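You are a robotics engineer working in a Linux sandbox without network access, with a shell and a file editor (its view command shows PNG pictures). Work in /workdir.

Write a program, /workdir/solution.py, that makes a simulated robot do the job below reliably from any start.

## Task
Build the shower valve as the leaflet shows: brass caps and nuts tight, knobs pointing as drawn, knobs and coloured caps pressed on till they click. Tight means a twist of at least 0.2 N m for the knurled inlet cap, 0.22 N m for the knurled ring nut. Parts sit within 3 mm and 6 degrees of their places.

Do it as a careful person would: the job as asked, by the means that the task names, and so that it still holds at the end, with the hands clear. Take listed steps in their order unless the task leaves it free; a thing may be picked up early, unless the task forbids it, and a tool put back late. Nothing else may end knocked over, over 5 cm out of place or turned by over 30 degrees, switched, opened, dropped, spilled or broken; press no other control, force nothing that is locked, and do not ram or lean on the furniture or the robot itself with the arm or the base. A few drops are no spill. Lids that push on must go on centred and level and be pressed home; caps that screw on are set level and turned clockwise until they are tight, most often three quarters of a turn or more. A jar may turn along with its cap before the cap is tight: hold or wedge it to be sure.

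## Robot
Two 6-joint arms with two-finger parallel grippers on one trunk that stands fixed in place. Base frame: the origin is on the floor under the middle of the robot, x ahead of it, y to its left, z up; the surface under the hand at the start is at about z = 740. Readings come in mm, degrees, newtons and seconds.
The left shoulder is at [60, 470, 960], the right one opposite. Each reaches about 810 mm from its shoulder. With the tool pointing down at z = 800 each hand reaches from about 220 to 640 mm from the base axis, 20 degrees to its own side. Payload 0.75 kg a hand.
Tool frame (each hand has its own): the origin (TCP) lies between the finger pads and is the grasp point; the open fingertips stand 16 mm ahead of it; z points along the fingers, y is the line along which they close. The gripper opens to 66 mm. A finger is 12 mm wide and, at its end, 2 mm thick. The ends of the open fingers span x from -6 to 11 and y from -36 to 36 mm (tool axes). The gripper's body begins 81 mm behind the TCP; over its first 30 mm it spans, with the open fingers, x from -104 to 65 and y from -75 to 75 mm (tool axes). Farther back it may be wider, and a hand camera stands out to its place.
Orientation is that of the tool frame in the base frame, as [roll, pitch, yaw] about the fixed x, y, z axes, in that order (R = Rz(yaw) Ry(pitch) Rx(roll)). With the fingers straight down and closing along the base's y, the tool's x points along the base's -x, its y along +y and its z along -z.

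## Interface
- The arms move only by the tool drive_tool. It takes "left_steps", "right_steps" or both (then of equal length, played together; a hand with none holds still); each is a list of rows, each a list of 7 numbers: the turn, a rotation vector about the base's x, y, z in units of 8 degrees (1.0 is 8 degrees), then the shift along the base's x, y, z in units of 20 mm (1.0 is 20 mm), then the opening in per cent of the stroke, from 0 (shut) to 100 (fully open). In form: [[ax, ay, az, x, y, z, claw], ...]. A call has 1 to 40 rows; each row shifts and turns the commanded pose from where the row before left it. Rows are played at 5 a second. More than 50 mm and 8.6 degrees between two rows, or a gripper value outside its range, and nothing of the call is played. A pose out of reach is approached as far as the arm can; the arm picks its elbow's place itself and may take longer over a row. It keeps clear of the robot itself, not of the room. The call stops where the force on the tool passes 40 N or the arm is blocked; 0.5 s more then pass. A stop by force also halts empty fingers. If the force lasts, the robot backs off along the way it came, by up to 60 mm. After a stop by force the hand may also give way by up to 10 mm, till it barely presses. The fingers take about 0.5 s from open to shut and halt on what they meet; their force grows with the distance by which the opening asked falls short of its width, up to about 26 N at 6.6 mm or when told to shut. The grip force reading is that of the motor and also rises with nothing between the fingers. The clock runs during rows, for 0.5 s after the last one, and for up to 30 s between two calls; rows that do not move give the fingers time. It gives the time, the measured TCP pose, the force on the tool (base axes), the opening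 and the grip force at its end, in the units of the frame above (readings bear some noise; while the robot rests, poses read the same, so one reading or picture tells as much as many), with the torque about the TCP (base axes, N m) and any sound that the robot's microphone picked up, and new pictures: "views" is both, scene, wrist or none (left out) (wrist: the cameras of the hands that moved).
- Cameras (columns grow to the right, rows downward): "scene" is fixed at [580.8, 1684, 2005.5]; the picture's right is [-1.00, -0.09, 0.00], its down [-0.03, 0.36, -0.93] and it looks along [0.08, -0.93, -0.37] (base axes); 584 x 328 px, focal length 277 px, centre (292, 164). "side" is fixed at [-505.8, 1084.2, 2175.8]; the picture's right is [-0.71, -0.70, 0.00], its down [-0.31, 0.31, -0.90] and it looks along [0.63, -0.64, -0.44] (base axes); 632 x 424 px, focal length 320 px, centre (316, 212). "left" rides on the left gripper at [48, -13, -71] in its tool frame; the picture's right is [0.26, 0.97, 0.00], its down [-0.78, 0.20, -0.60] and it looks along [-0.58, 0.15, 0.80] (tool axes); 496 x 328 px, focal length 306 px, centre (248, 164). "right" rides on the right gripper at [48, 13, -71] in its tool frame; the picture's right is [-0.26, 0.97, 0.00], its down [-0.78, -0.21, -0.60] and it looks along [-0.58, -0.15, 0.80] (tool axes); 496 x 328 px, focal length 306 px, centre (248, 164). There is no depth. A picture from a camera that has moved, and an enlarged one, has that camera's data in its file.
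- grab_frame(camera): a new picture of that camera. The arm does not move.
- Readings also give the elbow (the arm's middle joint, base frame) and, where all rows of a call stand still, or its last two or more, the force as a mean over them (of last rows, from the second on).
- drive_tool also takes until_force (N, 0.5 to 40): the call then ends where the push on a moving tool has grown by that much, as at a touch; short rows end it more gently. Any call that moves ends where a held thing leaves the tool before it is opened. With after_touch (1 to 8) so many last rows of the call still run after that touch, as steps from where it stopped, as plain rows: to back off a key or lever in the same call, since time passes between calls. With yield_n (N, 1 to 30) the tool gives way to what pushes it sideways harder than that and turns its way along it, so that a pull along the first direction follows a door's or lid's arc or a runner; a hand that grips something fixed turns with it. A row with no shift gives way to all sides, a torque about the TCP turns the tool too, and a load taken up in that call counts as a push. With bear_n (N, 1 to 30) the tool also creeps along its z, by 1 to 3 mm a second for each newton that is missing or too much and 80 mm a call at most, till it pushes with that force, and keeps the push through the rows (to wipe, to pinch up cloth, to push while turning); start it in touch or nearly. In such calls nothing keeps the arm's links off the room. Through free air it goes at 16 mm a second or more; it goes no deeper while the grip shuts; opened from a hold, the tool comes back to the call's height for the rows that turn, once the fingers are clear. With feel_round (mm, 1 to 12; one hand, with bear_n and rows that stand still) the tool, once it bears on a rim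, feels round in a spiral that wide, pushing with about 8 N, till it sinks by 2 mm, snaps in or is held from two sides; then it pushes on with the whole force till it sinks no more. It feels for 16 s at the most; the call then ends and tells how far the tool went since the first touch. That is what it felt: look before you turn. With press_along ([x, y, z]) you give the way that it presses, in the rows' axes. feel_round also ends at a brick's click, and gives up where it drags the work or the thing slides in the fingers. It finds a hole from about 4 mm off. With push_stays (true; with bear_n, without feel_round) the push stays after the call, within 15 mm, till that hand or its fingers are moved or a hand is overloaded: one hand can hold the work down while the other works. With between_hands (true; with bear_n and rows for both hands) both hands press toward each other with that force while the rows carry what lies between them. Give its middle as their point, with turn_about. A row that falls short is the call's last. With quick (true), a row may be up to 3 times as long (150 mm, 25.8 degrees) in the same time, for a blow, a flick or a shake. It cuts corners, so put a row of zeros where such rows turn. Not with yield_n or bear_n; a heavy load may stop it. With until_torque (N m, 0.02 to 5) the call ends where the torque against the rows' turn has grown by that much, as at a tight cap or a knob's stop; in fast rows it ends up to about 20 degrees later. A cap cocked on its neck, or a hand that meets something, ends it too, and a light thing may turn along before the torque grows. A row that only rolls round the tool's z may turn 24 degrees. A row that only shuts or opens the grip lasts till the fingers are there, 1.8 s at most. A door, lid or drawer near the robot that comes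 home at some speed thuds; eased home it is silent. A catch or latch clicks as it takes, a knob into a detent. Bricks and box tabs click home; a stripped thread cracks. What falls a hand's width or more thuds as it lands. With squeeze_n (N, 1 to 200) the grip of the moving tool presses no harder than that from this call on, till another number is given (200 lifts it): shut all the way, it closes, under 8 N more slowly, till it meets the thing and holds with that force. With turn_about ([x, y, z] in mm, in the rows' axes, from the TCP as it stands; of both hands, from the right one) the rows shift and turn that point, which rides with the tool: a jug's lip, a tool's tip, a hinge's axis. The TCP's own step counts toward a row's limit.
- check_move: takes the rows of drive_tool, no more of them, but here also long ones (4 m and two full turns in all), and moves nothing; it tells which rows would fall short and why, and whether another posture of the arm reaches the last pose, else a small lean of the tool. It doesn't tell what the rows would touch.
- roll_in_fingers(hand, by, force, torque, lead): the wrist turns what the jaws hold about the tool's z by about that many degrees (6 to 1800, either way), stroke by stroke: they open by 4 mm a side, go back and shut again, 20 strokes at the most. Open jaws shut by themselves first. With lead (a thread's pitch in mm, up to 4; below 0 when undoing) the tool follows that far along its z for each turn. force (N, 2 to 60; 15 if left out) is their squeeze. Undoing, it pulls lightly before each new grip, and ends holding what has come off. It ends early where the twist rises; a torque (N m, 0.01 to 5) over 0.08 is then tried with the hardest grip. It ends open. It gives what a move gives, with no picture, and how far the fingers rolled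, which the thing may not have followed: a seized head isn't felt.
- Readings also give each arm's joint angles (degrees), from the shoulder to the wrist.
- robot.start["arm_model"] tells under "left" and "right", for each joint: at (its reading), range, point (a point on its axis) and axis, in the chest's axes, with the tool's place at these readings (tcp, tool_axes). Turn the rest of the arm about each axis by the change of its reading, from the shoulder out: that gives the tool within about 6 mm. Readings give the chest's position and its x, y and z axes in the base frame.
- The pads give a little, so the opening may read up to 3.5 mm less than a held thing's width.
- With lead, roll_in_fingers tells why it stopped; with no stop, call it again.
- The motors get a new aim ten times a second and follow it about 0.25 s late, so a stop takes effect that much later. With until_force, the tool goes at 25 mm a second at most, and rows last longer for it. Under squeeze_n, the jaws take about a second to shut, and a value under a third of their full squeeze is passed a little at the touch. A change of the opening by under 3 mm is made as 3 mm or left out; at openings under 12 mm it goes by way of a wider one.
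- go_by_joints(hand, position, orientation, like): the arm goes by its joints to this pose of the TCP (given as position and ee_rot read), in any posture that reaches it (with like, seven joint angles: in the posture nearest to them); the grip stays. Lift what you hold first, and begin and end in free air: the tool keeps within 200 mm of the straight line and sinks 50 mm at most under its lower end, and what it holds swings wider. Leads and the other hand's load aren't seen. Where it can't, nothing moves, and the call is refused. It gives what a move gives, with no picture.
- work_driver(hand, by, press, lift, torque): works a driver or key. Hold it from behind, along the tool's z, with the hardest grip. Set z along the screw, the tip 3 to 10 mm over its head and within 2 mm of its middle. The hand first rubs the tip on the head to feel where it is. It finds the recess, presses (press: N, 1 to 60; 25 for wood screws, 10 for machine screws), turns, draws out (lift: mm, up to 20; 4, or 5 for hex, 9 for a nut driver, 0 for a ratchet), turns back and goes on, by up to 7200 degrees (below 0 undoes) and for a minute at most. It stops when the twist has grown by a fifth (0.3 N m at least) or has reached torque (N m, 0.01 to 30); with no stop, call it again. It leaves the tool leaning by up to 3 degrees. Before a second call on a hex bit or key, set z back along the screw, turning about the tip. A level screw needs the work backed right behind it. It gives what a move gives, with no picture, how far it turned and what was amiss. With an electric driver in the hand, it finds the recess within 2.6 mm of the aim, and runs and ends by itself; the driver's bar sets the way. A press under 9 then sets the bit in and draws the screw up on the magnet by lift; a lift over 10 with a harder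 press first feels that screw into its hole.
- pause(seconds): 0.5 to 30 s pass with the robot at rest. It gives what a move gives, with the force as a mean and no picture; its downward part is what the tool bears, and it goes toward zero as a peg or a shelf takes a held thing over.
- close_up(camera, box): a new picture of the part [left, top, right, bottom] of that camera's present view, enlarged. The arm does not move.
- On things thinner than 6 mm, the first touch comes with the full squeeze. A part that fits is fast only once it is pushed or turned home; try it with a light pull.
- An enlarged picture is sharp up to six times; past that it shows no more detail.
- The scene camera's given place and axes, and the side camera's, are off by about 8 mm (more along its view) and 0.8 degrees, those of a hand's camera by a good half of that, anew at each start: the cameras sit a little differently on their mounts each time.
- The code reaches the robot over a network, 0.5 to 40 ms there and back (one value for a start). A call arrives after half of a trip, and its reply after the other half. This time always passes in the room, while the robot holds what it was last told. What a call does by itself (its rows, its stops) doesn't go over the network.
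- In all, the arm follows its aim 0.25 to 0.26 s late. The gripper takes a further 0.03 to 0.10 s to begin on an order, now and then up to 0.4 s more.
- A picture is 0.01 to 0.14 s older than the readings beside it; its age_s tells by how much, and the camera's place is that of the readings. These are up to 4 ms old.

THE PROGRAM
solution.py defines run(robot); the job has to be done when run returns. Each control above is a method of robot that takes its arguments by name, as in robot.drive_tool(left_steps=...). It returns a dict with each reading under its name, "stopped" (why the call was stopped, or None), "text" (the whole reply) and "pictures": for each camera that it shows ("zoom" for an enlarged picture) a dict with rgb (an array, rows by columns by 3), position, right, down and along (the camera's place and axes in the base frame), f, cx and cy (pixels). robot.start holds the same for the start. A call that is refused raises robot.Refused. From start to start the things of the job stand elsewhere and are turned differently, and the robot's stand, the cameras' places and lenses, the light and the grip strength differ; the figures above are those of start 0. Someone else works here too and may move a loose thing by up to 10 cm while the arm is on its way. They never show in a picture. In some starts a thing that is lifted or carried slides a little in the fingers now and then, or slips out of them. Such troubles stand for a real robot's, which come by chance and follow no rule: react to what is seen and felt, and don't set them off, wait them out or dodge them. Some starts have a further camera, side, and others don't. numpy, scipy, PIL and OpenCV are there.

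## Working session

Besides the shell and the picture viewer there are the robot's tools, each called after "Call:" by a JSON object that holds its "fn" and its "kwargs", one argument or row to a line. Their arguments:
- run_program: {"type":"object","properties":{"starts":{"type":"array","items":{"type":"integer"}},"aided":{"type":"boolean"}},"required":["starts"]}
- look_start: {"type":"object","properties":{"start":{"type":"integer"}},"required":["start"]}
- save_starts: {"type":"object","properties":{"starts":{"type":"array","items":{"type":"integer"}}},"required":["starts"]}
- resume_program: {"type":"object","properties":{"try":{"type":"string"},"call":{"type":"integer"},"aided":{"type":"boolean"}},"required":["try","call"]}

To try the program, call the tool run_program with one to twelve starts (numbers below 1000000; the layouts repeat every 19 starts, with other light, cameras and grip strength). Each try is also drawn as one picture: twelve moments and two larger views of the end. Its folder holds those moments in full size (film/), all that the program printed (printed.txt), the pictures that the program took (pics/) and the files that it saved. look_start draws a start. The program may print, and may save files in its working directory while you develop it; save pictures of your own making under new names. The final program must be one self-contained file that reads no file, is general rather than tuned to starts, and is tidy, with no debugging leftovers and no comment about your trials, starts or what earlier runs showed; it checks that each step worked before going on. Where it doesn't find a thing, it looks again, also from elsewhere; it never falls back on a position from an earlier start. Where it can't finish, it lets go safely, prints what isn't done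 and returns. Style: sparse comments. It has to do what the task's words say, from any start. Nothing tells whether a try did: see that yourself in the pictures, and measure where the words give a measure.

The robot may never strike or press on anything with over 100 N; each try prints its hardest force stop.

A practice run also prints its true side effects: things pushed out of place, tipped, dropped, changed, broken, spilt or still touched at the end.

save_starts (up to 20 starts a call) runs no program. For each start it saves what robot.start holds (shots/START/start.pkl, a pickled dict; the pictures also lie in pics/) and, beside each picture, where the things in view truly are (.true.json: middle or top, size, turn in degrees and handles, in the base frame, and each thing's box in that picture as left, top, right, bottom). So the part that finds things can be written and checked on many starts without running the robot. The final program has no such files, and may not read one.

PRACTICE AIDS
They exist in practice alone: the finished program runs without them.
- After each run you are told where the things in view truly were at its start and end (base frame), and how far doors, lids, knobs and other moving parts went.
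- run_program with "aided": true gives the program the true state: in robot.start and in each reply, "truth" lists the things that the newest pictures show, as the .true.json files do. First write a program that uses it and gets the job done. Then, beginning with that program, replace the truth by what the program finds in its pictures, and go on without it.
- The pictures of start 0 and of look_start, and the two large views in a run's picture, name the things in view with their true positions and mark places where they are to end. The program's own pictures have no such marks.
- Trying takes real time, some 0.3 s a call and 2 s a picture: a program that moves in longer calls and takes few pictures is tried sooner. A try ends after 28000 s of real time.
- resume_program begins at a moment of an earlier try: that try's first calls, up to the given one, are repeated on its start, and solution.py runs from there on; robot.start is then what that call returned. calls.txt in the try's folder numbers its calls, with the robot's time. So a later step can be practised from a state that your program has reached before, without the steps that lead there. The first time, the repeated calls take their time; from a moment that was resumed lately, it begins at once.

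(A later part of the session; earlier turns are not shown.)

```bash
cd /workdir/dev; cat src/a_kin.py src/b_arm.py src/c_view.py
```

```text
"""Builds the shower valve with both arms, guided by the two hand cameras."""
import cv2
import numpy as np
from scipy.optimize import linear_sum_assignment
from scipy.spatial.transform import Rotation

# ---------------------------------------------------------------- geometry

X, Y, Z = np.eye(3)
DOWN = np.diag([-1.0, 1.0, -1.0])
DEG = np.pi / 180
norm = np.linalg.norm


def unit(v):
    return v / (norm(v, axis=-1, keepdims=True) + 1e-12)


def rot(v):
    return Rotation.from_rotvec(v).as_matrix()


def rotvec(R):
    return Rotation.from_matrix(R).as_rotvec()


def wrap(a):
    return (a + np.pi) % (2 * np.pi) - np.pi


def angle(a, b):
    return np.arccos(np.clip(unit(a) @ unit(b), -1, 1))


def heading(v):
    return np.arctan2(v[1], v[0])


def swing(a, b):
    """The shortest turn that takes direction a to direction b."""
    axis = np.cross(a, b)
    return rot(unit(axis if norm(axis) > 1e-9 else np.cross(a, X + 0.1 * Y)) * angle(a, b))


def pose(p=(0, 0, 0), R=None):
    T = np.eye(4)
    T[:3, 3] = p
    if R is not None:
        T[:3, :3] = R
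    return T


def inv(T):
    return pose(-T[:3, :3].T @ T[:3, 3], T[:3, :3].T)


def apply(T, P):
    return np.asarray(P, float) @ T[:3, :3].T + T[:3, 3]


def nudge(T, d):
    """T shifted by d[:3] and turned about its own origin by d[3:], in the outer axes."""
    return pose(T[:3, 3] + d[:3], rot(d[3:]) @ T[:3, :3])


def gap(A, B):
    """The nudge that takes B to A."""
    return np.r_[A[:3, 3] - B[:3, 3], rotvec(A[:3, :3] @ B[:3, :3].T)]


def raised(T, dz):
    return pose((0, 0, dz)) @ T


def spun(a):
    return pose(R=rot(a * Z))


def flat(T):
    """T stood level at the same place."""
    return pose(T[:3, 3], swing(T[:3, 2], Z) @ T[:3, :3])


# -------------------------------------------------------------- kinematics

UPPER, CRANK, FORE, HAND = 305.85, np.arctan2(60, 300), 300.0, 199.8
FLANGE = np.array([[0.0, 0, 1], [0, 1, 0], [-1, 0, 0]])
LOW = np.array([-120, -60, 30, -110, 16, -168]) * DEG
HIGH = np.array([120, 67, 165, 110, 120, 168]) * DEG


def axis_turn(k, a):
    R = np.eye(3)
    i, j = (k + 1) % 3, (k + 2) % 3
    R[i, i] = R[j, j] = np.cos(a)
    R[j, i], R[i, j] = np.sin(a), -np.sin(a)
    return R


def forward(q):
    """The tool's pose, counted from the shoulder."""
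    R = axis_turn(2, q[0])
    a, b = q[1] + CRANK, q[1] + q[2]
    wrist = R @ (UPPER * np.sin(a) + FORE * np.sin(b), 0, UPPER * np.cos(a) + FORE * np.cos(b))
    R = R @ axis_turn(1, b - np.pi / 2) @ axis_turn(0, q[3]) @ axis_turn(1, q[4])
    R = R @ axis_turn(0, q[5]) @ FLANGE
    return pose(wrist + HAND * R[:, 2], R)


def inverse(T):
    """Joint angles for a pose counted from the shoulder; a straight elbow if it is too far."""
    w = T[:3, 3] - HAND * T[:3, 2]
    bend = np.arccos(np.clip((w @ w - UPPER ** 2 - FORE ** 2) / (2 * UPPER * FORE), -1, 1))
    lift = np.arctan2(norm(w[:2]), w[2]) - np.arctan2(FORE * np.sin(bend), UPPER + FORE * np.cos(bend))
    R = axis_turn(2, heading(w)) @ axis_turn(1, lift + bend - np.pi / 2)
    R = R.T @ T[:3, :3] @ FLANGE.T
    return np.array([heading(w), lift - CRANK, bend + CRANK, np.arctan2(R[1, 0], -R[2, 0]),
                     np.arccos(np.clip(R[0, 0], -1, 1)), np.arctan2(R[0, 1], R[0, 2])])


def leverage(q):
    """How far the arm's weight pulls on each joint, in half metres."""
    hand = 0.2 * np.sin(q[1] + q[2] + q[4] * np.cos(q[3]))
    fore = 0.6 * np.sin(q[1] + q[2]) + hand
    return np.array([0, 0.75 * np.sin(q[1] + CRANK) + fore, fore, 0, hand, 0])

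# ------------------------------------------------------------------ motion

TIP = 16.0
TIPS = np.array([3.5, 0, TIP])
STROKE = 66.0
SAG = np.array([0, 1.36, 0.54, 0, 0.3, 0]) * DEG
STIFFNESS = np.array([43, 265, 227, 10, 37, 10.4]) * 1000
JITTER = np.array([0.05, 0.14, 0.13, 0.09, 0.11, 0.11]) * DEG


class Trouble(Exception):
    """A step did not work out; it may be tried again."""


def between(A, B, t):
    return nudge(A, t * gap(B, A))


def eased(n):
    """Fractions of a way for n full rows and two shorter ones at its end."""
    steps = np.r_[np.ones(n), 0.55, 0.2] if n > 1 else np.ones(1)
    return np.cumsum(steps) / steps.sum()


def camera_pose(picture):
    return pose(picture["position"], rot(rotvec(np.transpose([picture["right"], picture["down"], picture["along"]]))))


class Arm:
    """One arm. Poses are true ones: readings corrected by the measured joint offsets."""

    def __init__(self, robot, hand):
        self.robot, self.hand = robot, hand
        self.side = 1 if hand == "left" else -1
        start = robot.start
        self.shoulder = pose(np.add(start["chest position"], start["arm_model"][hand]["point"][1]))
        self.given_shoulder = self.shoulder
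        self.offset = np.zeros(6)
        self.droop = np.zeros(6)
        self.friction = 1.0
        self.claw = 100.0
        self.load = np.zeros(6)
        self.heard = ""
        self.cast = np.zeros(3)
        self.read(start)
        self.mount = inv(self.tool()) @ camera_pose(start["pictures"][hand])
        self.given_mount = self.mount
        self.aim = self.q - SAG * leverage(self.q)

    def read(self, reply):
        R = Rotation.from_euler("xyz", reply[self.hand + "_ee_rot"], degrees=True).as_matrix()
        self.q = inverse(inv(self.given_shoulder) @ pose(reply[self.hand + "_position"], R))
        self.width = reply[self.hand + "_gripper_width"]
        self.force = np.array(reply[self.hand + "_force"])
        self.torque = reply[self.hand + "_torque"][2]
        self.reply = reply

    def tool(self, q=None):
        q = self.q if q is None else q
        return self.shoulder @ forward(q + self.offset + self.droop * leverage(q))

    def joints(self, T):
        q = inverse(inv(self.shoulder) @ T) - self.offset
        return q - self.droop * leverage(q)

    def margin(self, T):
        """How far the pose lies inside the joints' ranges; below zero it is out of reach."""
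        q = self.joints(T)
        return min((q - LOW).min(), (HIGH - q).min())

    def band(self, q):
        """How far a joint's aim has to lead before friction lets it move."""
        return np.array([0.16, self.friction * (0.57 + 0.64 * leverage(q)[1]), 0.22, 0.1, 0.2, 0.13]) * DEG

    def lead(self):
        return self.aim - self.load + SAG * leverage(self.q) - self.q

    def drive(self, path, hold=0, loads=None, touching=False, sliding=True, **options):
        """Plays one row for each set of joint angles, with sag, friction and loads made up for."""
        start, at, aim, rows = self.q, self.q, self.aim, []
        lead = np.clip(self.lead(), -self.band(at), self.band(at))
        for q, self.load in zip(path, loads or [np.zeros(6)] * len(path)):
            moves = np.abs(q - at) > 0.03 * DEG
            lead = np.where(moves, np.sign(q - at) * self.band(q), lead) * sliding
            at = np.where(moves, q, at)
            goal = at + lead - SAG * leverage(at) + self.load
            d = gap(forward(goal), forward(aim))
            n = int(max(norm(d[:3]) / 49, norm(d[3:]) / ((25 if options.get("quick") else 8.5) * DEG))) + 1
            rows += [[*d[3:] / n / (8 * DEG), *d[:3] / n / 20, self.claw]] * n
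            aim = goal
        rows += [[0.0] * 6 + [self.claw]] * hold
        for i in range(0, len(rows), 40):
            steps = [[float(v) for v in row] for row in rows[i:i + 40]]
            self.read(self.robot.drive_tool(**{self.hand + "_steps": steps}, **options))
            self.heard += str(self.reply.get("heard", ""))
            if self.reply["stopped"]:
                break
        self.aim = aim
        if self.reply["stopped"]:
            self.lose_aim()
            if "left the tool" in self.reply["stopped"]:
                raise Trouble("a part slipped out of the fingers")
        elif len(path) and not touching:
            miss = at - self.q
            self.aim = aim - miss * (1 if max(abs(at - start)) > 8 * DEG or max(abs(miss)) > DEG else 0.5)
        return self.reply

    def lose_aim(self):
        """After a stop, or a move that the robot steered itself, the aim is about where the arm is."""
        self.load = np.zeros(6)
        self.aim = self.q - SAG * leverage(self.q)

    def line(self, T, step=12.0, **options):
        here = self.tool()
        d = gap(T, here)
        n = int(max(norm(d[:3]) / step, norm(d[3:]) / (6 * DEG))) + 1
        return self.drive([self.joints(between(here, T, t)) for t in eased(n)], **options)

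    def bend(self, force, point=10 * Z):
        """How far the joints give when a point of the tool exerts this force."""
        here = apply(self.tool(), point)
        J = np.array([apply(self.tool(self.q + d), point) - here for d in np.eye(6) * 1e-4]) * 1e4
        return J @ force / STIFFNESS

    def push(self, T, force, step=3.0, **options):
        """Moves toward a pose while bearing on what is in the way with a force."""
        here, load = self.tool(), self.bend(-force * Z)
        shares = eased(int(norm(gap(T, here)[:3]) / step) + 1)
        return self.drive([self.joints(between(here, T, t)) for t in shares], touching=True,
                          loads=[self.load + t * (load - self.load) for t in shares], **options)

    def settle(self, T, within=0.7, tries=5):
        """Closes in on a pose, moving only those joints that are worth their jitter."""
        weight = np.array([1, 1, 0.45, 45, 45, 25])
        for _ in range(tries):
            here = self.tool()
            error = weight * gap(T, here)
            if norm(error) < within:
                break
            J = np.array([weight * gap(self.tool(self.q + d), here) for d in np.eye(6) * 1e-4]).T * 1e4
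            best = (np.inf, None)
            for mask in range(1, 64):
                use = [j for j in range(6) if mask >> j & 1]
                step = np.zeros(6)
                step[use] = np.linalg.lstsq(J[:, use], error, rcond=None)[0]
                cost = norm(J @ step - error) ** 2 + norm(J[:, use] * JITTER[use]) ** 2
                best = min(best, (cost, step), key=lambda b: b[0])
            self.drive([self.q + best[1]])
        return norm(weight * gap(T, self.tool()))

    def grip(self, width, squeeze=200):
        self.claw = float(np.clip(100 * width / STROKE, 0, 100))
        self.drive([], hold=1, touching=True, squeeze_n=squeeze)
        return self.width

    def relax(self):
        self.drive([self.q], touching=True, sliding=False)

    def twist(self, turn, force=0, pace=8 * DEG, **options):
        """Rolls the last joint alone, clockwise as seen from above; gives how far it went."""
        start, n = self.q, int(abs(turn) / pace) + 1
        self.drive([start + np.eye(6)[5] * turn * (i + 1) / n for i in range(n)], touching=True, sliding=False,
                   loads=[self.bend(-force * Z)] * n, **options)
        return self.q[5] - start[5]

    def route(self, T, floor):
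        """Poses that lead up to the floor height, over by the joints, and down to a pose."""
        here = self.tool()
        ends = [raised(P, max(0, floor - P[2, 3])) for P in (here, T)]
        a, b = (np.clip(self.joints(P), LOW, HIGH) for P in ends)
        over = [self.tool(a + t * (b - a)) for t in np.linspace(0, 1, 30)]
        over = [raised(P, max(0, floor - P[2, 3])) for P in over]
        up = [between(here, ends[0], t) for t in np.linspace(0, 1, 6)]
        down = [between(ends[1], T, t) for t in np.linspace(0, 1, 6)]
        return np.array(up + over + down)

    def travel(self, T, floor=0):
        poses = self.route(T, floor)
        qs = np.clip([self.joints(P) for P in poses], LOW, HIGH)
        steps = np.array([gap(B, A) for A, B in zip(poses, poses[1:])])
        pace = np.where((np.arange(len(steps)) < 5) | (np.arange(len(steps)) > 35), 20, 42)
        cost = np.maximum(norm(steps[:, :3], axis=1) / pace, norm(steps[:, 3:], axis=1) / (7.8 * DEG))
        cost = np.r_[0, np.cumsum(cost + 1e-9)]
        at = eased(int(cost[-1] + 0.3) + 1) * cost[-1]
        self.drive(np.transpose([np.interp(at, cost, q) for q in qs.T]))
        if self.reply["stopped"]:
            raise Trouble(f"the {self.hand} arm was stopped on its way: {self.reply['stopped']}")

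    def plumb(self, point, roll=None):
        """The pose with the fingers straight down at a point and the last joint at this angle."""
        q = self.joints(pose(point, rot(self.outward(point) * Z) @ DOWN))
        return pose(point, rot(self.outward(point) * Z) @ DOWN) @ spun((self.q[5] if roll is None else roll) - q[5])

    def touching(self, point):
        """The pose with the fingertips on a point, leaning no more than the reach asks for."""
        for lean in range(0, 36, 5):
            R = rot(self.outward(point) * Z) @ rot(-lean * DEG * Y) @ DOWN
            if self.distance(point - (HAND + TIP) * R[:, 2]) < 565:
                break
        return pose(point - R @ TIPS, R)

    def distance(self, points):
        return norm(np.asarray(points)[..., :2] - self.shoulder[:2, 3], axis=-1)

    def outward(self, point):
        return heading(point - self.shoulder[:3, 3])

    def picture(self, point=None, span=None):
        """A new view; with a point, an enlarged one of about span mm round it."""
        if point is None:
            return self.view(self.robot.grab_frame(camera=self.hand), self.hand)
        lens = self.robot.start["pictures"][self.hand]
        P = apply(inv(self.tool() @ self.mount), point)
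        size = SIZE * np.clip(lens["f"] * span / P[2] / SIZE[1], 0.2, 1)
        corner = np.clip((lens["cx"], lens["cy"]) + lens["f"] * P[:2] / P[2] - size / 2, 0, SIZE - size)
        box = [float(v) for v in (*corner, *(corner + size))]
        return self.view(self.robot.close_up(camera=self.hand, box=box), "zoom")

    def view(self, reply, name):
        picture = reply["pictures"][name]
        self.q = inverse(inv(self.given_shoulder) @ camera_pose(picture) @ inv(self.given_mount))
        return View(picture, self)

    def viewpoint(self, point, distance, turn=0, pitch=0, roll=0, floor=890):
        """A reachable pose that shows the point just ahead of the fingers, near the given angles."""
        sight = apply(self.mount, distance * unit(np.array([0, -0.2, 1])))
        options = [(abs(a) + 1.5 * abs(b) + 1.5 * abs(c), turn + a, pitch + b, roll + c)
                   for a in range(-120, 121, 20) for b in (0, -10, 10, 20, 30, 45) for c in (0, -15, 15, -30, 30)]
        for _, a, b, c in sorted(options):
            R = rot((self.outward(point) + a * DEG) * Z) @ rot(-b * DEG * Y) @ rot(c * DEG * X) @ DOWN
            T = pose(point - R @ sight, R)
            T = raised(T, max(0, floor - T[2, 3]))
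            if max(abs(b), abs(c)) <= 35 and self.margin(T) > 3 * DEG:
                return T
        raise Trouble(f"the {self.hand} camera can't get a view of {np.round(point)}")

    def park(self):
        self.travel(self.shoulder @ pose((260, 0, 20), DOWN), 930)

# ---------------------------------------------------------------- pictures

BRASS, WHITE, GREY, SLATE, DARK, RED, BLUE, GREEN, MAT, WOOD, CHROME = range(11)
SIZE = np.array([496, 328])


def soft(x):
    return 0.5 + 0.5 * np.tanh(x)


def sample(image, u):
    u = np.clip(u - 0.5, -9, 999).astype(np.float32)
    return cv2.remap(image, u, None, cv2.INTER_LINEAR, borderMode=cv2.BORDER_REPLICATE)


def finger_edges(width):
    """The outline of both fingers in the tool frame, as pairs of points."""
    edges = np.array([[(-1.3, 0, 16), (-16.1, 4.1, -24)], [(-1.3, 0, 16), (8.3, 0, 16)],
                      [(8.3, 2.4, 16), (16.45, 19.5, -24)]]) + width / 2 * Y
    return np.array([edges, edges * (1, -1, 1)])


class View:
    """A picture of a hand camera, with the maps that models are scored on."""

    def __init__(self, picture, arm):
        self.rgb, self.f = picture["rgb"], picture["f"]
        self.centre = np.array([picture["cx"], picture["cy"]], float)
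        self.arm, self.q, self.width = arm, arm.q.copy(), arm.width
        self.cache, self.fix = {}, np.eye(4)

    def pose(self):
        return self.fix @ self.arm.tool(self.q) @ self.arm.mount

    def pixels(self, P):
        return self.centre + self.f * P[..., :2] / np.maximum(P[..., 2:], 5)

    def project(self, P):
        return self.pixels(apply(inv(self.pose()), P))

    def cached(self, key, make):
        if key not in self.cache:
            self.cache[key] = make()
        return self.cache[key]

    def clear(self):
        """1 where neither a finger nor the picture's border is in the way."""
        def make():
            mask = np.zeros(SIZE[::-1], np.uint8)
            mask[2:-2, 2:-2] = 1
            for edges, side in zip(finger_edges(self.width), (1, -1)):
                far = edges[:, 0] + 1.45 * (edges[:, 1] - edges[:, 0])
                P = np.vstack([edges[:, 0], far, far[0] + 70 * side * Y, edges[2, 1] + 45 * side * Y])
                hull = cv2.convexHull(self.pixels(apply(inv(self.arm.mount), P)).astype(np.int32))
                cv2.fillConvexPoly(mask, hull, 0)
                cv2.polylines(mask, [hull], True, 0, int(self.f / 60) + 3)
            return mask
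        return self.cached("clear", make)

    def shows(self, u):
        return sample(self.clear(), np.atleast_2d(u)[None])[0] > 0

    def lab(self):
        def make():
            lab = cv2.cvtColor(self.rgb.astype(np.float32) / 255, cv2.COLOR_RGB2Lab)
            return cv2.GaussianBlur(lab, (0, 0), 0.8)
        return self.cached("lab", make)

    def tones(self):
        """Redness, blueness and lightness, as logarithms."""
        red, green, blue = np.log(cv2.GaussianBlur(self.rgb.astype(np.float32), (0, 0), 0.7) + 8).transpose(2, 0, 1)
        return np.dstack([red - green, blue - green, green])

    def cast(self):
        """How far the camera's colours are off, from a view of a green board on the wooden table."""
        tones = self.tones()[::2, ::2].reshape(-1, 3) - (-0.09, -0.21, 4.8)
        steps = np.arange(-0.61, 0.8, 0.02)
        counts = cv2.GaussianBlur(np.histogram2d(tones[:, 0], tones[:, 1], (steps, steps))[0], (0, 0), 1.5)
        both = counts[15:46, 15:46] * counts[33:64, 6:37]
        mat = 0.02 * (np.array(np.unravel_index(both.argmax(), both.shape)) - 15)
        return np.median(tones[norm(tones[:, :2] - mat, axis=1) < 0.08], axis=0)

    def colours(self):
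        """For each material, how much each pixel speaks for it (up to 100) or against it."""
        def make():
            a, b, light = np.float32(self.tones() - self.arm.cast).transpose(2, 0, 1)
            lit = soft((light - 4.15) * 6)
            red, blue = soft((a - 0.62) * 8) * soft((b + 0.35) * 8), soft((b - 0.17) * 10)
            green = soft((-a - 0.13) * 20) * soft((-a - b - 0.47) * 12) * lit
            neutral = soft((b + 0.23) * 14) * soft((a + 0.03) * 20) * (1 - red) * (1 - blue)
            slate = soft((a + b + 0.18) * 14) * soft((b + 0.29) * 15) * soft((4.8 - light) * 6) * (1 - red) * (1 - blue)
            brass = soft((-b - 0.62) * 8)
            glare = soft((light + self.arm.cast[2] - 5.42) * 15)
            mat = soft((0.05 - a) * 15) * soft((b + 0.45) * 10) * (1 - blue) * (1 - green) * lit
            wood = soft((a - b - 0.42) * 15)
            white = np.maximum(np.maximum(neutral, 0.45 * mat) * lit, soft((light - 5.2) * 12) * soft((b + 0.25) * 14))
            likes = [np.maximum(brass, 0.6 * glare), white, np.maximum(neutral, 0.6 * glare), slate,
                     (1 - lit) * (1 - brass) * (1 - red) * (1 - blue), red, blue, green, mat, wood, 0 * a + 0.5]
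            return np.int8((np.array(likes) * 200 - 100) * self.clear())
        return self.cached("colours", make)

    def ridges(self, blur):
        """Thin edges spread by a blur, with their direction as two harmonics."""
        def thin():
            gx, gy = cv2.Sobel(self.lab(), -1, 1, 0) / 8, cv2.Sobel(self.lab(), -1, 0, 1) / 8
            xx, xy, yy = (gx * gx).sum(2), (gx * gy).sum(2), (gy * gy).sum(2)
            a = np.arctan2(2 * xy, xx - yy)
            m = np.sqrt(0.5 * (xx + yy + np.hypot(xx - yy, 2 * xy)))
            v, u = np.indices(m.shape, dtype=np.float32)
            c, s = np.cos(a / 2), np.sin(a / 2)
            crest = (m >= cv2.remap(m, u + c, v + s, 1)) & (m >= cv2.remap(m, u - c, v - s, 1))
            e = crest * np.clip((m - 0.8) / 2.5, 0, 1) * self.clear()
            return np.dstack([e * np.cos(a), e * np.sin(a), e * np.cos(2 * a), e * np.sin(2 * a)])

        def make():
            m = cv2.GaussianBlur(self.cached("thin", thin), (0, 0), blur) * (2.8 * blur)
            return m / np.maximum(1, norm(m[..., 2:], axis=2, keepdims=True))
        return self.cached(blur, make)

    def snap(self, P, along, reach):
        """The picture's edges next to model points: places, normals and weights."""
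        u = self.pixels(P)
        t = unit(self.pixels(P + 0.01 * along) - u)
        n = t[:, ::-1] * (1, -1)
        s = np.arange(-reach - 1.5, reach + 1.51, 0.5)
        across = u[:, None] + n[:, None] * s[:, None]
        strip = sum(sample(self.lab(), across + k * t[:, None]) for k in (-1.5, 0, 1.5)) / 3
        g, s = norm(strip[:, 4:] - strip[:, :-4], axis=2), s[3:-3]
        crest = (g[:, 1:-1] >= g[:, 2:]) & (g[:, 1:-1] >= g[:, :-2])
        merit = np.minimum(g[:, 1:-1], 20) * crest * np.exp(-0.5 * (s / (0.6 * reach)) ** 2)
        i, k = np.arange(len(u)), merit.argmax(1)
        a, b, c = g[i, k], g[i, k + 1], g[i, k + 2]
        shift = s[k] + np.clip(0.25 * (a - c) / np.minimum(a - 2 * b + c, -1e-6), -0.3, 0.3)
        weight = np.clip((b - 2) / 6, 0, 1) * (merit.max(1) > 0) * self.shows(u)
        return shift, n, weight
```

```bash
cd /workdir/dev; cat src/d_shape.py src/e_things.py
```

```text
# ------------------------------------------------------------------ models


def ring(x, y, z, r, n):
    a = (np.arange(n) + 0.5) * 2 * np.pi / n
    return np.c_[x + r * np.cos(a), y + r * np.sin(a), np.full(n, z), -np.sin(a), np.cos(a), 0 * a]


def stroke(a, b, spacing):
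    a, b = np.array(a, float), np.array(b, float)
    n = int(norm(b - a) / spacing) + 1
    return np.c_[a + np.outer((np.arange(n) + 0.5) / n, b - a), np.tile(unit(b - a), (n, 1))]


def frame(x, y, z):
    c = [(-x, -y, z), (x, -y, z), (x, y, z), (-x, y, z)]
    return list(zip(c, c[1:] + c[:1]))


def spread(n):
    """n points spread evenly over the unit square."""
    return (np.arange(n) + 0.5) / n, (np.arange(n) * 0.618034 + 0.3) % 1


class Shape:
    """Upright tubes (x, y, z0, z1, inner, outer radius, material), boxes and extra edges."""

    stands_out = None

    def __init__(self, tubes=(), boxes=(), lines=(), bevel=0.3, spacing=1.6):
        self.tubes, self.boxes, self.lines = list(tubes), list(boxes), list(lines)
        self.bevel, self.spacing = bevel, spacing
        edges = [stroke(a, b, spacing) for a, b in self.lines]
        faces = []
        for x, y, z0, z1, ri, ro, material in self.tubes:
            b = min(bevel, (z1 - z0) / 3)
            for r, side in ((ro, 1), (ri, -1))[:2 if ri else 1]:
                for z in (z1 - b, z0 + b)[:2 if z1 - z0 > 1 else 1]:
                    edges.append(ring(x, y, z, r - side * b, int(6.28 * r / spacing) + 4))
                s, t = spread(int(6.28 * r * (z1 - z0) / spacing ** 2 / 2) + 1)
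                n = np.c_[np.cos(6.283 * t), np.sin(6.283 * t), 0 * t]
                faces.append((r * n + (x, y, z0) + np.outer(s * (z1 - z0), Z), side * n, material))
            s, t = spread(int(3.14 * (ro * ro - ri * ri) / spacing ** 2 / 2) + 1)
            r = np.sqrt(ri * ri + s * (ro * ro - ri * ri))
            for z, side in ((z1, 1), (z0, -1)):
                faces.append((np.c_[x + r * np.cos(6.283 * t), y + r * np.sin(6.283 * t), z + 0 * t],
                              side * Z, material))
        for lo, hi, material in self.boxes:
            size = np.subtract(hi, lo)
            for k in range(3):
                s, t = spread(int(size[k - 1] * size[k - 2] / spacing ** 2 / 2) + 1)
                for side in (0, 1):
                    P = np.roll(np.c_[side + 0 * s, s, t], k, axis=1) * size + lo
                    faces.append((P, np.eye(3)[k] * (2 * side - 1), material))
        self.edges = np.vstack(edges)
        self.points = np.vstack([P for P, _, _ in faces])
        self.normals = np.vstack([np.broadcast_to(n, P.shape) for P, n, _ in faces])
        self.materials = np.concatenate([np.full(len(P), m) for P, _, m in faces])
        self.low, self.high = self.points.min(0), self.points.max(0)
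        self.middle = (self.low[2] + self.high[2]) / 2 * Z
        self.radius = norm(self.points - self.middle, axis=1).max()

    def hidden(self, P, eye, skin):
        D = eye - P
        D = np.where(np.abs(D) < 1e-6, 1e-6, D)
        out = np.zeros(len(P), bool)
        dd = D[:, 0] ** 2 + D[:, 1] ** 2
        for x, y, z0, z1, ri, ro, _ in self.tubes:
            ta, tb = (z0 + skin - P[:, 2]) / D[:, 2], (z1 - skin - P[:, 2]) / D[:, 2]
            ta, tb = np.maximum(np.minimum(ta, tb), 0), np.minimum(np.maximum(ta, tb), 1)
            u, v = P[:, 0] - x, P[:, 1] - y
            oo, od = u * u + v * v, u * D[:, 0] + v * D[:, 1]
            near, first, last = (oo + t * (2 * od + t * dd) for t in (np.clip(-od / dd, ta, tb), ta, tb))
            wall = np.maximum(first, last) > (ri + skin) ** 2 if ri else True
            out |= (tb > ta) & (near < (ro - skin) ** 2) & wall & (z1 - z0 > 2 * skin)
        for lo, hi, _ in self.boxes:
            ta, tb = (np.add(lo, skin) - P) / D, (np.subtract(hi, skin) - P) / D
            out |= np.minimum(np.maximum(ta, tb).min(1), 1) > np.maximum(np.minimum(ta, tb).max(1), 0)
        return out

    def distance(self, P):
        """From points to the shape, with its tubes taken as solid."""
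        sides = [np.stack([np.hypot(P[..., 0] - x, P[..., 1] - y) - r, np.maximum(z0 - P[..., 2], P[..., 2] - z1)], -1)
                 for x, y, z0, z1, _, r, _ in self.tubes]
        sides += [np.maximum(lo - P, P - hi) for lo, hi, _ in self.boxes]
        return np.min([norm(np.maximum(d, 0), axis=-1) + np.minimum(d.max(-1), 0) for d in sides], axis=0)

    def outline(self, eye):
        """Edge points and their directions, as seen from an eye in the shape's frame."""
        edges = [self.edges]
        for x, y, z0, z1, _, r, _ in self.tubes:
            d = eye[:2] - (x, y)
            if z1 - z0 > 2 and norm(d) > r:
                for a in heading(d) + np.arccos(r / norm(d)) * np.array([-1, 1]):
                    u, v = x + r * np.cos(a), y + r * np.sin(a)
                    step = self.spacing * norm(eye - (x, y, z0)) / norm(d)
                    edges.append(stroke((u, v, z0), (u, v, z1), step))
        edges = np.vstack(edges)
        return edges[~self.hidden(edges[:, :3], eye, self.bevel + 0.15)]

    def skin(self, eye):
        """Visible surface points, their materials and the areas that they stand for."""
        facing = (unit(eye - self.points) * self.normals).sum(1)
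        i = np.flatnonzero(facing > 0.05)
        i = i[~self.hidden(self.points[i] + 0.06 * self.normals[i], eye, 0.02)]
        return self.points[i], self.materials[i], facing[i] * 2 * self.spacing ** 2


def thinned(weights, n):
    """Indices of n points drawn evenly by weight."""
    total = np.cumsum(weights)
    return np.searchsorted(total, (np.arange(n) + 0.5) / n * total[-1])


class Sight:
    """What a view should show of a shape near a pose; scores many such poses at once."""

    def __init__(self, shape, view, T, n=120, others=()):
        self.view, self.camera = view, inv(view.pose())
        eye = view.pose()[:3, 3]
        edges = shape.outline(apply(inv(T), eye))
        points, materials, areas = shape.skin(apply(inv(T), eye))
        areas = areas * np.where(np.isin(materials, (RED, BLUE, GREEN)) & (shape.materials[0] != materials), 4, 1)
        for other, U in others:
            local = inv(U) @ T
            edges = edges[~other.hidden(apply(local, edges[:, :3]), apply(inv(U), eye), -0.3)]
            areas = areas * ~other.hidden(apply(local, points), apply(inv(U), eye), -0.3)
        self.all_edges = edges
        self.area = min(areas.sum(), 12 * len(edges) * shape.spacing)
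        i = thinned(areas + 1e-9, n)
        self.points, self.materials = np.float32(points[i]), materials[i]
        self.scale = view.f / norm(eye - apply(T, shape.middle))
        self.stands_out = shape.stands_out
        weights = np.ones(len(edges))
        if self.stands_out is not None:
            across = swing(Z, apply(inv(T), eye) - shape.middle)
            ways = ring(0, 0, 0, 1, 20)[:, :3] @ across.T
            reach = ((shape.edges[:, :3] - shape.middle) @ ways.T).max(0) + 3.5
            self.points = np.float32(np.vstack([self.points, shape.middle + ways * reach[:, None]]))
            self.materials = np.r_[self.materials, np.full(20, self.stands_out)]
            cells = np.floor(edges[:, :3] @ across[:, :2] / (1.3 * shape.spacing)) @ (1, 1000)
            _, cell, crowd = np.unique(cells, return_inverse=True, return_counts=True)
            weights = 1.3 / crowd[cell]
        self.length = weights.sum() * shape.spacing
        self.edges = np.float32(edges[thinned(weights, n)] if len(edges) else shape.edges)

    def score(self, poses, blur):
        """Agreement of colours and of edges, each from -1 to 1; the blur is in mm."""
        view = self.view
        M = np.float32(self.camera @ poses)
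        R, t = M[:, :3, :3].transpose(0, 2, 1), M[:, None, :3, 3]
        u = np.clip(view.pixels(self.points @ R + t), 0, SIZE - 1).astype(int)
        likes = view.colours()[self.materials, u[..., 1], u[..., 0]] / 100
        if self.stands_out is None:
            colour = likes.mean(1)
        else:
            colour = likes[:, :-20].mean(1) - np.maximum(likes[:, -20:], 0).mean(1)
        P, along = self.edges[:, :3] @ R + t, self.edges[:, 3:] @ R
        tx, ty = (along[..., k] * P[..., 2] - P[..., k] * along[..., 2] for k in (0, 1))
        size = tx * tx + ty * ty + 1e-9
        c, s = (ty * ty - tx * tx) / size, -2 * tx * ty / size
        u = view.pixels(P)
        m = sample(view.ridges(int(2 ** np.clip(np.round(np.log2(blur * self.scale)), 0, 3))), u)
        edge = 0.6 * (m[..., 0] * c + m[..., 1] * s) + 0.4 * (m[..., 2] * (c * c - s * s) + m[..., 3] * 2 * c * s)
        return colour, (edge * ((u > 0) & (u < SIZE)).all(2)).mean(1)


def merit(sights, poses, blur):
    """Evidence for each pose, as an area in square millimetres a view."""
    total = 0
    for sight in sights:
        colour, edge = sight.score(poses, blur)
        total = total + colour * sight.area + edge * sight.length * 5
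    return total / len(sights)


def nudged(T, d, pivot):
    R = rot(d[:, 3:])
    poses = np.tile(np.eye(4), (len(d), 1, 1))
    poses[:, :3, :3] = R @ T[:3, :3]
    poses[:, :3, 3] = pivot + d[:, :3] + R @ (T[:3, 3] - pivot)
    return poses


def hunt(shape, views, T, cover, blurs, others=(), n=160):
    """Cross-entropy search round a pose; cover is the covariance of the search."""
    rng = np.random.default_rng(0)
    leash, gone = np.linalg.inv(cover + 1e-10 * np.eye(6)), np.zeros(6)
    for i, blur in enumerate(blurs):
        if i % 3 == 0:
            sights = [Sight(shape, view, T, others=others) for view in views]
        d = rng.normal(size=(n, 6)) @ np.linalg.cholesky(cover + 1e-10 * np.eye(6)).T
        d[0] = 0
        pivot = apply(T, shape.middle)
        scores = merit(sights, nudged(T, d, pivot), blur)
        astray = np.maximum((((gone + d) @ leash) * (gone + d)).sum(1) - 16, 0)
        best = d[np.argsort(astray * 0.01 * sights[0].area - scores)[:n // 10]]
        gone = gone + best.mean(0)
        cover = 0.25 * cover + 0.75 * best.T @ best / len(best)
        T = nudged(T, best.mean(0)[None], pivot)[0]
    return T, scores.max()


def edge_terms(view, edges, T, reach):
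    """Normal equations for a nudge of T that lays model edges on the picture's."""
    camera = view.pose()
    M = inv(camera) @ T
    P = apply(M, edges[:, :3])
    keep = view.shows(view.pixels(P))
    if keep.sum() < 6:
        return np.zeros((6, 6)), np.zeros(6), 0, 0
    P, edges = P[keep], edges[keep]
    reach = float(np.clip(reach * view.f / np.median(P[:, 2]), 1.5, 14))
    shift, n, weight = view.snap(P, edges[:, 3:] @ M[:3, :3].T, reach)
    g = (np.c_[n, -(n * P[:, :2]).sum(1) / P[:, 2]] * view.f / P[:, 2:]) @ camera[:3, :3].T
    A = np.c_[g, np.cross(edges[:, :3] @ T[:3, :3].T, g)]
    sigma = max(0.55, reach / 3)
    weight = weight / (1 + (shift / sigma) ** 2) ** 1.5
    W = weight / sigma ** 2 / 4
    return A.T @ (A * W[:, None]), A.T @ (W * shift), weight.sum(), len(P)


def align(shape, views, T, reaches, prior, cover, others=()):
    """Fits the edges; gives the pose, its information and the share of edges that were met."""
    belief = np.linalg.inv(cover)
    for i, reach in enumerate(reaches):
        if i % 3 == 0:
            outlines = [Sight(shape, view, T, 1, others).all_edges for view in views]
        H, g, met, count = map(sum, zip(*(edge_terms(v, e, T, reach) for v, e in zip(views, outlines))))
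        T = nudge(T, np.linalg.solve(H + belief, g + belief @ gap(prior, T)))
    return T, H, met / max(count, 12)


def locate(shape, views, T, cover, others=(), reach=2.5):
    """Searches round a pose and then fits the edges; gives the pose and the share of edges met."""
    rough, _ = hunt(shape, views, T, cover, np.geomspace(reach, 0.4, 9), others, 150)
    fits = [align(shape, views, U, (1, 0.8, 0.6, 0.5, 0.4), T, cover, others) for U in (rough, T)]
    return max(fits, key=lambda fit: fit[2])[::2]


def variances(mm, degrees):
    return np.diag(np.r_[np.ones(3) * mm, np.ones(3) * degrees * DEG] ** 2)


def grid(box, step):
    x, y = np.meshgrid(np.arange(box[0], box[1] + 1, step), np.arange(box[2], box[3] + 1, step))
    return np.c_[x.ravel(), y.ravel()]


def sweep(shape, views, box, step, yaws, z, blur, n=90):
    """Scores an upright shape all over a box (x0, x1, y0, y1): the poses and their merits."""
    places = grid(box, step)
    poses, scores = [], []
    for yaw in yaws:
        T = pose((*places.mean(0), z), rot(yaw * Z))
        poses.append(np.tile(T, (len(places), 1, 1)))
        poses[-1][:, :2, 3] = places
        scores.append(merit([Sight(shape, view, T, n) for view in views], poses[-1], blur))
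    return np.concatenate(poses), np.concatenate(scores)


def attitudes(tilts):
    """Turns that tilt an upright thing by these angles, toward all sides."""
    turns = []
    for tilt in np.array(tilts) * DEG:
        n = int(14 * np.sin(tilt)) + 1
        turns += [rot(tilt * np.array([np.cos(a), np.sin(a), 0])) for a in np.arange(n) * 2 * np.pi / n]
    return turns


def lowest(shape, T):
    return (shape.points @ T[2, :3]).min() + T[2, 3]


def best_spin(shape, views, T):
    """Turns a keyed thing about its axis to where its key, button or lever shows."""
    for spins, blur in ((np.arange(0, 360, 20), 1.3), ([0], 0.6)):
        options = np.array([[T @ spun((a + b) * DEG) for b in np.linspace(-8, 8, 5) * blur / 1.3] for a in spins])
        scores = [merit([Sight(shape, view, poses[2], 900) for view in views], poses, blur) for poses in options]
        T = options.reshape(-1, 4, 4)[np.argmax(scores)]
    return T

# ------------------------------------------------------------------ things

TABLE, BOARD = 740.0, 748.0
INLET, SOCKET = 102.0, 38.0

MAT_SHAPE = Shape(boxes=[((-135, -125, 0), (135, 125, 8), MAT)], lines=frame(135, 125, 7.6), spacing=6)


def body_shape(fitted=()):
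    """The valve body (x from red to blue, the dots toward -y) with the steps done so far."""
    tubes, lines = [], frame(124.5, 44.6, 4.7)
    for side, bore, dot in ((-1, 14.7, RED), (1, 11.7, BLUE)):
        tubes += [(side * SOCKET, 0, 50.3, 60, bore, 17.5, BRASS), (side * SOCKET, 0, 34.2, 50.3, bore, 20.1, BRASS),
                  (side * INLET, 0, 25.8, 39.5, 7.3, 10.2, BRASS), (side * INLET, 0, 8, 25.8, 7.3, 13.5, BRASS),
                  (side * 69, 0, 34.2, 47.9, 0, 3.3, BRASS), (0, side * 20, 34.2, 47.9, 0, 3.3, BRASS),
                  (side * 90, -32, 5, 5.2, 0, 5.75, dot)]
    boxes = [((-125, -45, 0), (125, 45, 5), GREY), ((-75, -26, 5), (75, 26, 34.2), BRASS),
             ((-125, -10, 8), (125, 10, 24), BRASS), ((28, 0, 9), (48, 54, 29), BRASS)]
    for kind, at in fitted:
        shape, d = kind.shape, np.array([at, 0, kind.seat])
        tubes += [(x + at, y, z0 + kind.seat, z1 + kind.seat, *rest) for x, y, z0, z1, *rest in shape.tubes]
        boxes += [(lo + d, hi + d, material) for lo, hi, material in shape.boxes]
        lines += [(a + d, b + d) for a, b in shape.lines]
    return Shape(tubes, boxes, lines, spacing=3)


def hand_shape(width):
    """Boxes round the fingers and the housing, in the tool frame."""
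    boxes = [((-104, -75, -140), (65, 75, -81), DARK)]
    for z1, z0 in zip((17, 10, 3, -5, -15, -30, -50), (10, 3, -5, -15, -30, -50, -81)):
        t = (16 - z0) / 40
        for side in (1, -1):
            y0, y1 = sorted(side * (width / 2 + np.array([1 + 4 * t, 3 + 17.1 * t])))
            boxes.append(((-2 - 14.8 * t, y0, z0), (9 + 8.2 * t, y1, z1), DARK))
    return Shape(boxes=boxes, lines=frame(65, 75, -81), spacing=40)


def finger_points(width):
    points = []
    for z in (16, 12, 7, 1, -6, -14, -24, -36, -50, -66):
        t = (16 - z) / 40
        points += [(x, side * (width / 2 + y), z) for x in np.linspace(-1.3 - 14.8 * t, 8.3 + 8.2 * t, 3 + int(2 * t))
                   for y in (4.1 * t, 2.4 + 17.1 * t) for side in (1, -1)]
    return np.array(points)


HOUSING = np.array([(x, y, -81) for x in np.linspace(-104, 65, 9) for y in np.linspace(-75, 75, 8)]
                   + [(x, y, -69) for x in (35, 62) for y in (-35, 0, 35)])


def clearance(points, poses, things):
    """For each pose, the least distance from points that ride with it to these things."""
    P = points @ poses[:, :3, :3].transpose(0, 2, 1) + poses[:, None, :3, 3]
    least = P[..., 2] - TABLE
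    for shape, T in things:
        Q = apply(inv(T), P)
        near = ((Q > shape.low - 25) & (Q < shape.high + 25)).all(-1)
        least[near] = np.minimum(least[near], shape.distance(Q[near]))
    return least.min(1)


def lug(half, reach, root, z0, z1, material):
    """A box that stands out toward -y, and its edges."""
    lines = [((x, -reach, z), (x, -root, z)) for x in (half, -half) for z in (z0, z1)]
    lines += [((x, -reach, z0), (x, -reach, z1)) for x in (half, -half)]
    lines += [((-half, -reach, z), (half, -reach, z)) for z in (z0, z1)]
    return dict(boxes=[((-half, -reach, z0), (half, 1 - root, z1), material)], lines=lines)


class Kind:
    """A sort of part, with z up from its foot.

    grip: the height at which the fingertips hold it, and its width there.
    way: its foot's heights over the table where it meets the body, where it is let go, and at the end.
    press: the height of the face that is pressed home, and the fingers' opening for that."""

    def __init__(self, name, rings, grip, way, press=None, torque=None, bevel=0.3, spacing=1.6, key=None):
        self.name, self.press, self.torque, self.keyed = name, press, torque, key is not None
        (self.tips, self.width), (self.entry, self.start, self.seat) = grip, way
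        tubes = [row if len(row) == 7 else (0, 0, *row) for row in rings]
        self.shape, self.loose = (Shape(tubes, bevel=bevel, spacing=spacing, **(key or {})) for _ in range(2))
        self.plain = Shape(tubes, bevel=bevel, spacing=spacing)
        self.height = self.shape.high[2]
        self.material = self.plain.stands_out = self.loose.stands_out = np.bincount(self.shape.materials).argmax()
        self.heart = self.shape.points[self.shape.materials == self.material, 2].mean() * Z


def cartridge(name, r, material):
    rings = [(0, 4.4, 0, r, material), (4.4, 6.3, 0, r + 0.1, DARK), (6.3, 14.4, 0, r, material),
             (14.4, 16.3, 0, r + 0.1, DARK), (16.3, 25.8, 0, r, material), (25.8, 28.2, 0, 17.1, material),
             (28.2, 42.7, 0, 12.5, material), (42.7, 65, 0, 3.85, BRASS)]
    return Kind(name, rings, (29.5, 25), (60, 36.5, 34.3), (42.7, 15), bevel=0.1, key=lug(3, 16.95, r, 20.5, 28.4, RED))


def knob(name, hole, key):
    rings = [(8, 32, hole, 20.7, SLATE), (8, 22, 0, hole, SLATE), (0, 8, 14.5, 20.7, SLATE)]
    return Kind(name, rings, (9, 41), (92, 82.3, 81.1), (32, 24), bevel=0.35, key=key)


def index_cap(name, r, peg, material):
    rings = [(8.2, 14, 0, r, material), (0, 8.2, 0, peg, material)]
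    return Kind(name, rings, (7.5, 2 * r), (113.1, 108.5, 105.4), (14, 0), bevel=0.1, spacing=1.2)


def cover_plate():
    lines = [((-72, y, 8), (72, y, 8)) for y in (29.6, -29.6)] + [((x, -24, 8), (x, 24, 8)) for x in (77.6, -77.6)]
    for x in (SOCKET, -SOCKET):
        rim = ring(x, 0, 8, 23.7, 32)[:, :3]
        lines += list(zip(rim, np.roll(rim, 1, axis=0)))
    boxes = [((x0, y0, 0), (x1, y1, 7.9), GREY) for x0, x1, y0, y1 in (
        (-78, -62, -24, 24), (-14, 14, -24, 24), (62, 78, -24, 24), (-78, 78, -30, -24), (-78, 78, 24, 30))]
    dots = [(-70, 0, 8, 8.2, 0, 5, RED), (70, 0, 8, 8.2, 0, 5, BLUE)]
    return Kind("cover plate", dots, (-5, 60), (79.5, 50, 48.1), spacing=2.5, key=dict(boxes=boxes, lines=lines))


CHECK = Kind("check valve", [(6.1, 24, 0, 7.1, WHITE), (0, 3.9, 0, 7.1, WHITE), (3.9, 6.1, 0, 7.2, DARK),
                             (24, 24.1, 0, 4.5, GREEN)], (10, 14), (39.5, 33, 26.3), (24, 0), spacing=1)
INLET_CAP = Kind("inlet cap", [(0, 19.4, 10.7, 13.7, BRASS), (19.4, 24, 0, 13, BRASS)],
                 (7, 27), (39.5, 35, 30.3), torque=0.2, bevel=0.4)
THERMOSTAT = cartridge("thermostat cartridge", 13.9, WHITE)
FLOW = cartridge("flow cartridge", 10.9, BLUE)
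NUT = Kind("ring nut", [(0, 12.5, 17.5, 19.7, BRASS), (12.5, 16, 12.9, 19.5, BRASS)],
           (3, 40), (64.5, 56, 51.6), torque=0.22, bevel=0.05)
STOP = Kind("stop ring", [(0, 9, 4.1, 10.9, BRASS), (9, 10, 5.2, 10.8, BRASS)],
            (2, 22), (99.5, 79, 77.8), bevel=0, spacing=1.2)
SLEEVE = Kind("sleeve", [(0, 45, 21.1, 22.7, CHROME)], (18, 45), (67.6, 37, 34.5), bevel=0.05, spacing=2.2)
PLATE = cover_plate()
TEMPERATURE = knob("temperature knob", 7.9, lug(4.4, 25.4, 20.7, 16.2, 28.4, RED))
LEVER = knob("lever knob", 5.9, lug(3.8, 41.9, 20.7, 20.3, 29.5, CHROME))
RED_CAP = index_cap("red cap", 12.4, 5, RED)
BLUE_CAP = index_cap("blue cap", 10.5, 3.5, BLUE)

INNER_STEPS = [(CHECK, -INLET), (CHECK, INLET), (INLET_CAP, -INLET), (INLET_CAP, INLET),
               (THERMOSTAT, -SOCKET), (FLOW, SOCKET), (NUT, -SOCKET), (NUT, SOCKET), (STOP, -SOCKET)]
TRIM_STEPS = [(SLEEVE, -SOCKET), (SLEEVE, SOCKET), (PLATE, 0.0), (TEMPERATURE, -SOCKET), (LEVER, SOCKET),
              (RED_CAP, -SOCKET), (BLUE_CAP, SOCKET)]
STEPS = INNER_STEPS + TRIM_STEPS
BODY_SHAPE = body_shape()


class Part:
    def __init__(self, kind, T, astray=False):
        self.kind, self.shape, self.T, self.astray = kind, kind.shape, T, astray

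    def middle(self):
        return apply(self.T, self.shape.middle)

    def tilt(self):
        return angle(self.T[:3, 2], Z)

    def awkwardness(self):
        """Parts that were lost or badly set come first, then the upright ones."""
        return self.tilt() - 4 * self.astray
```

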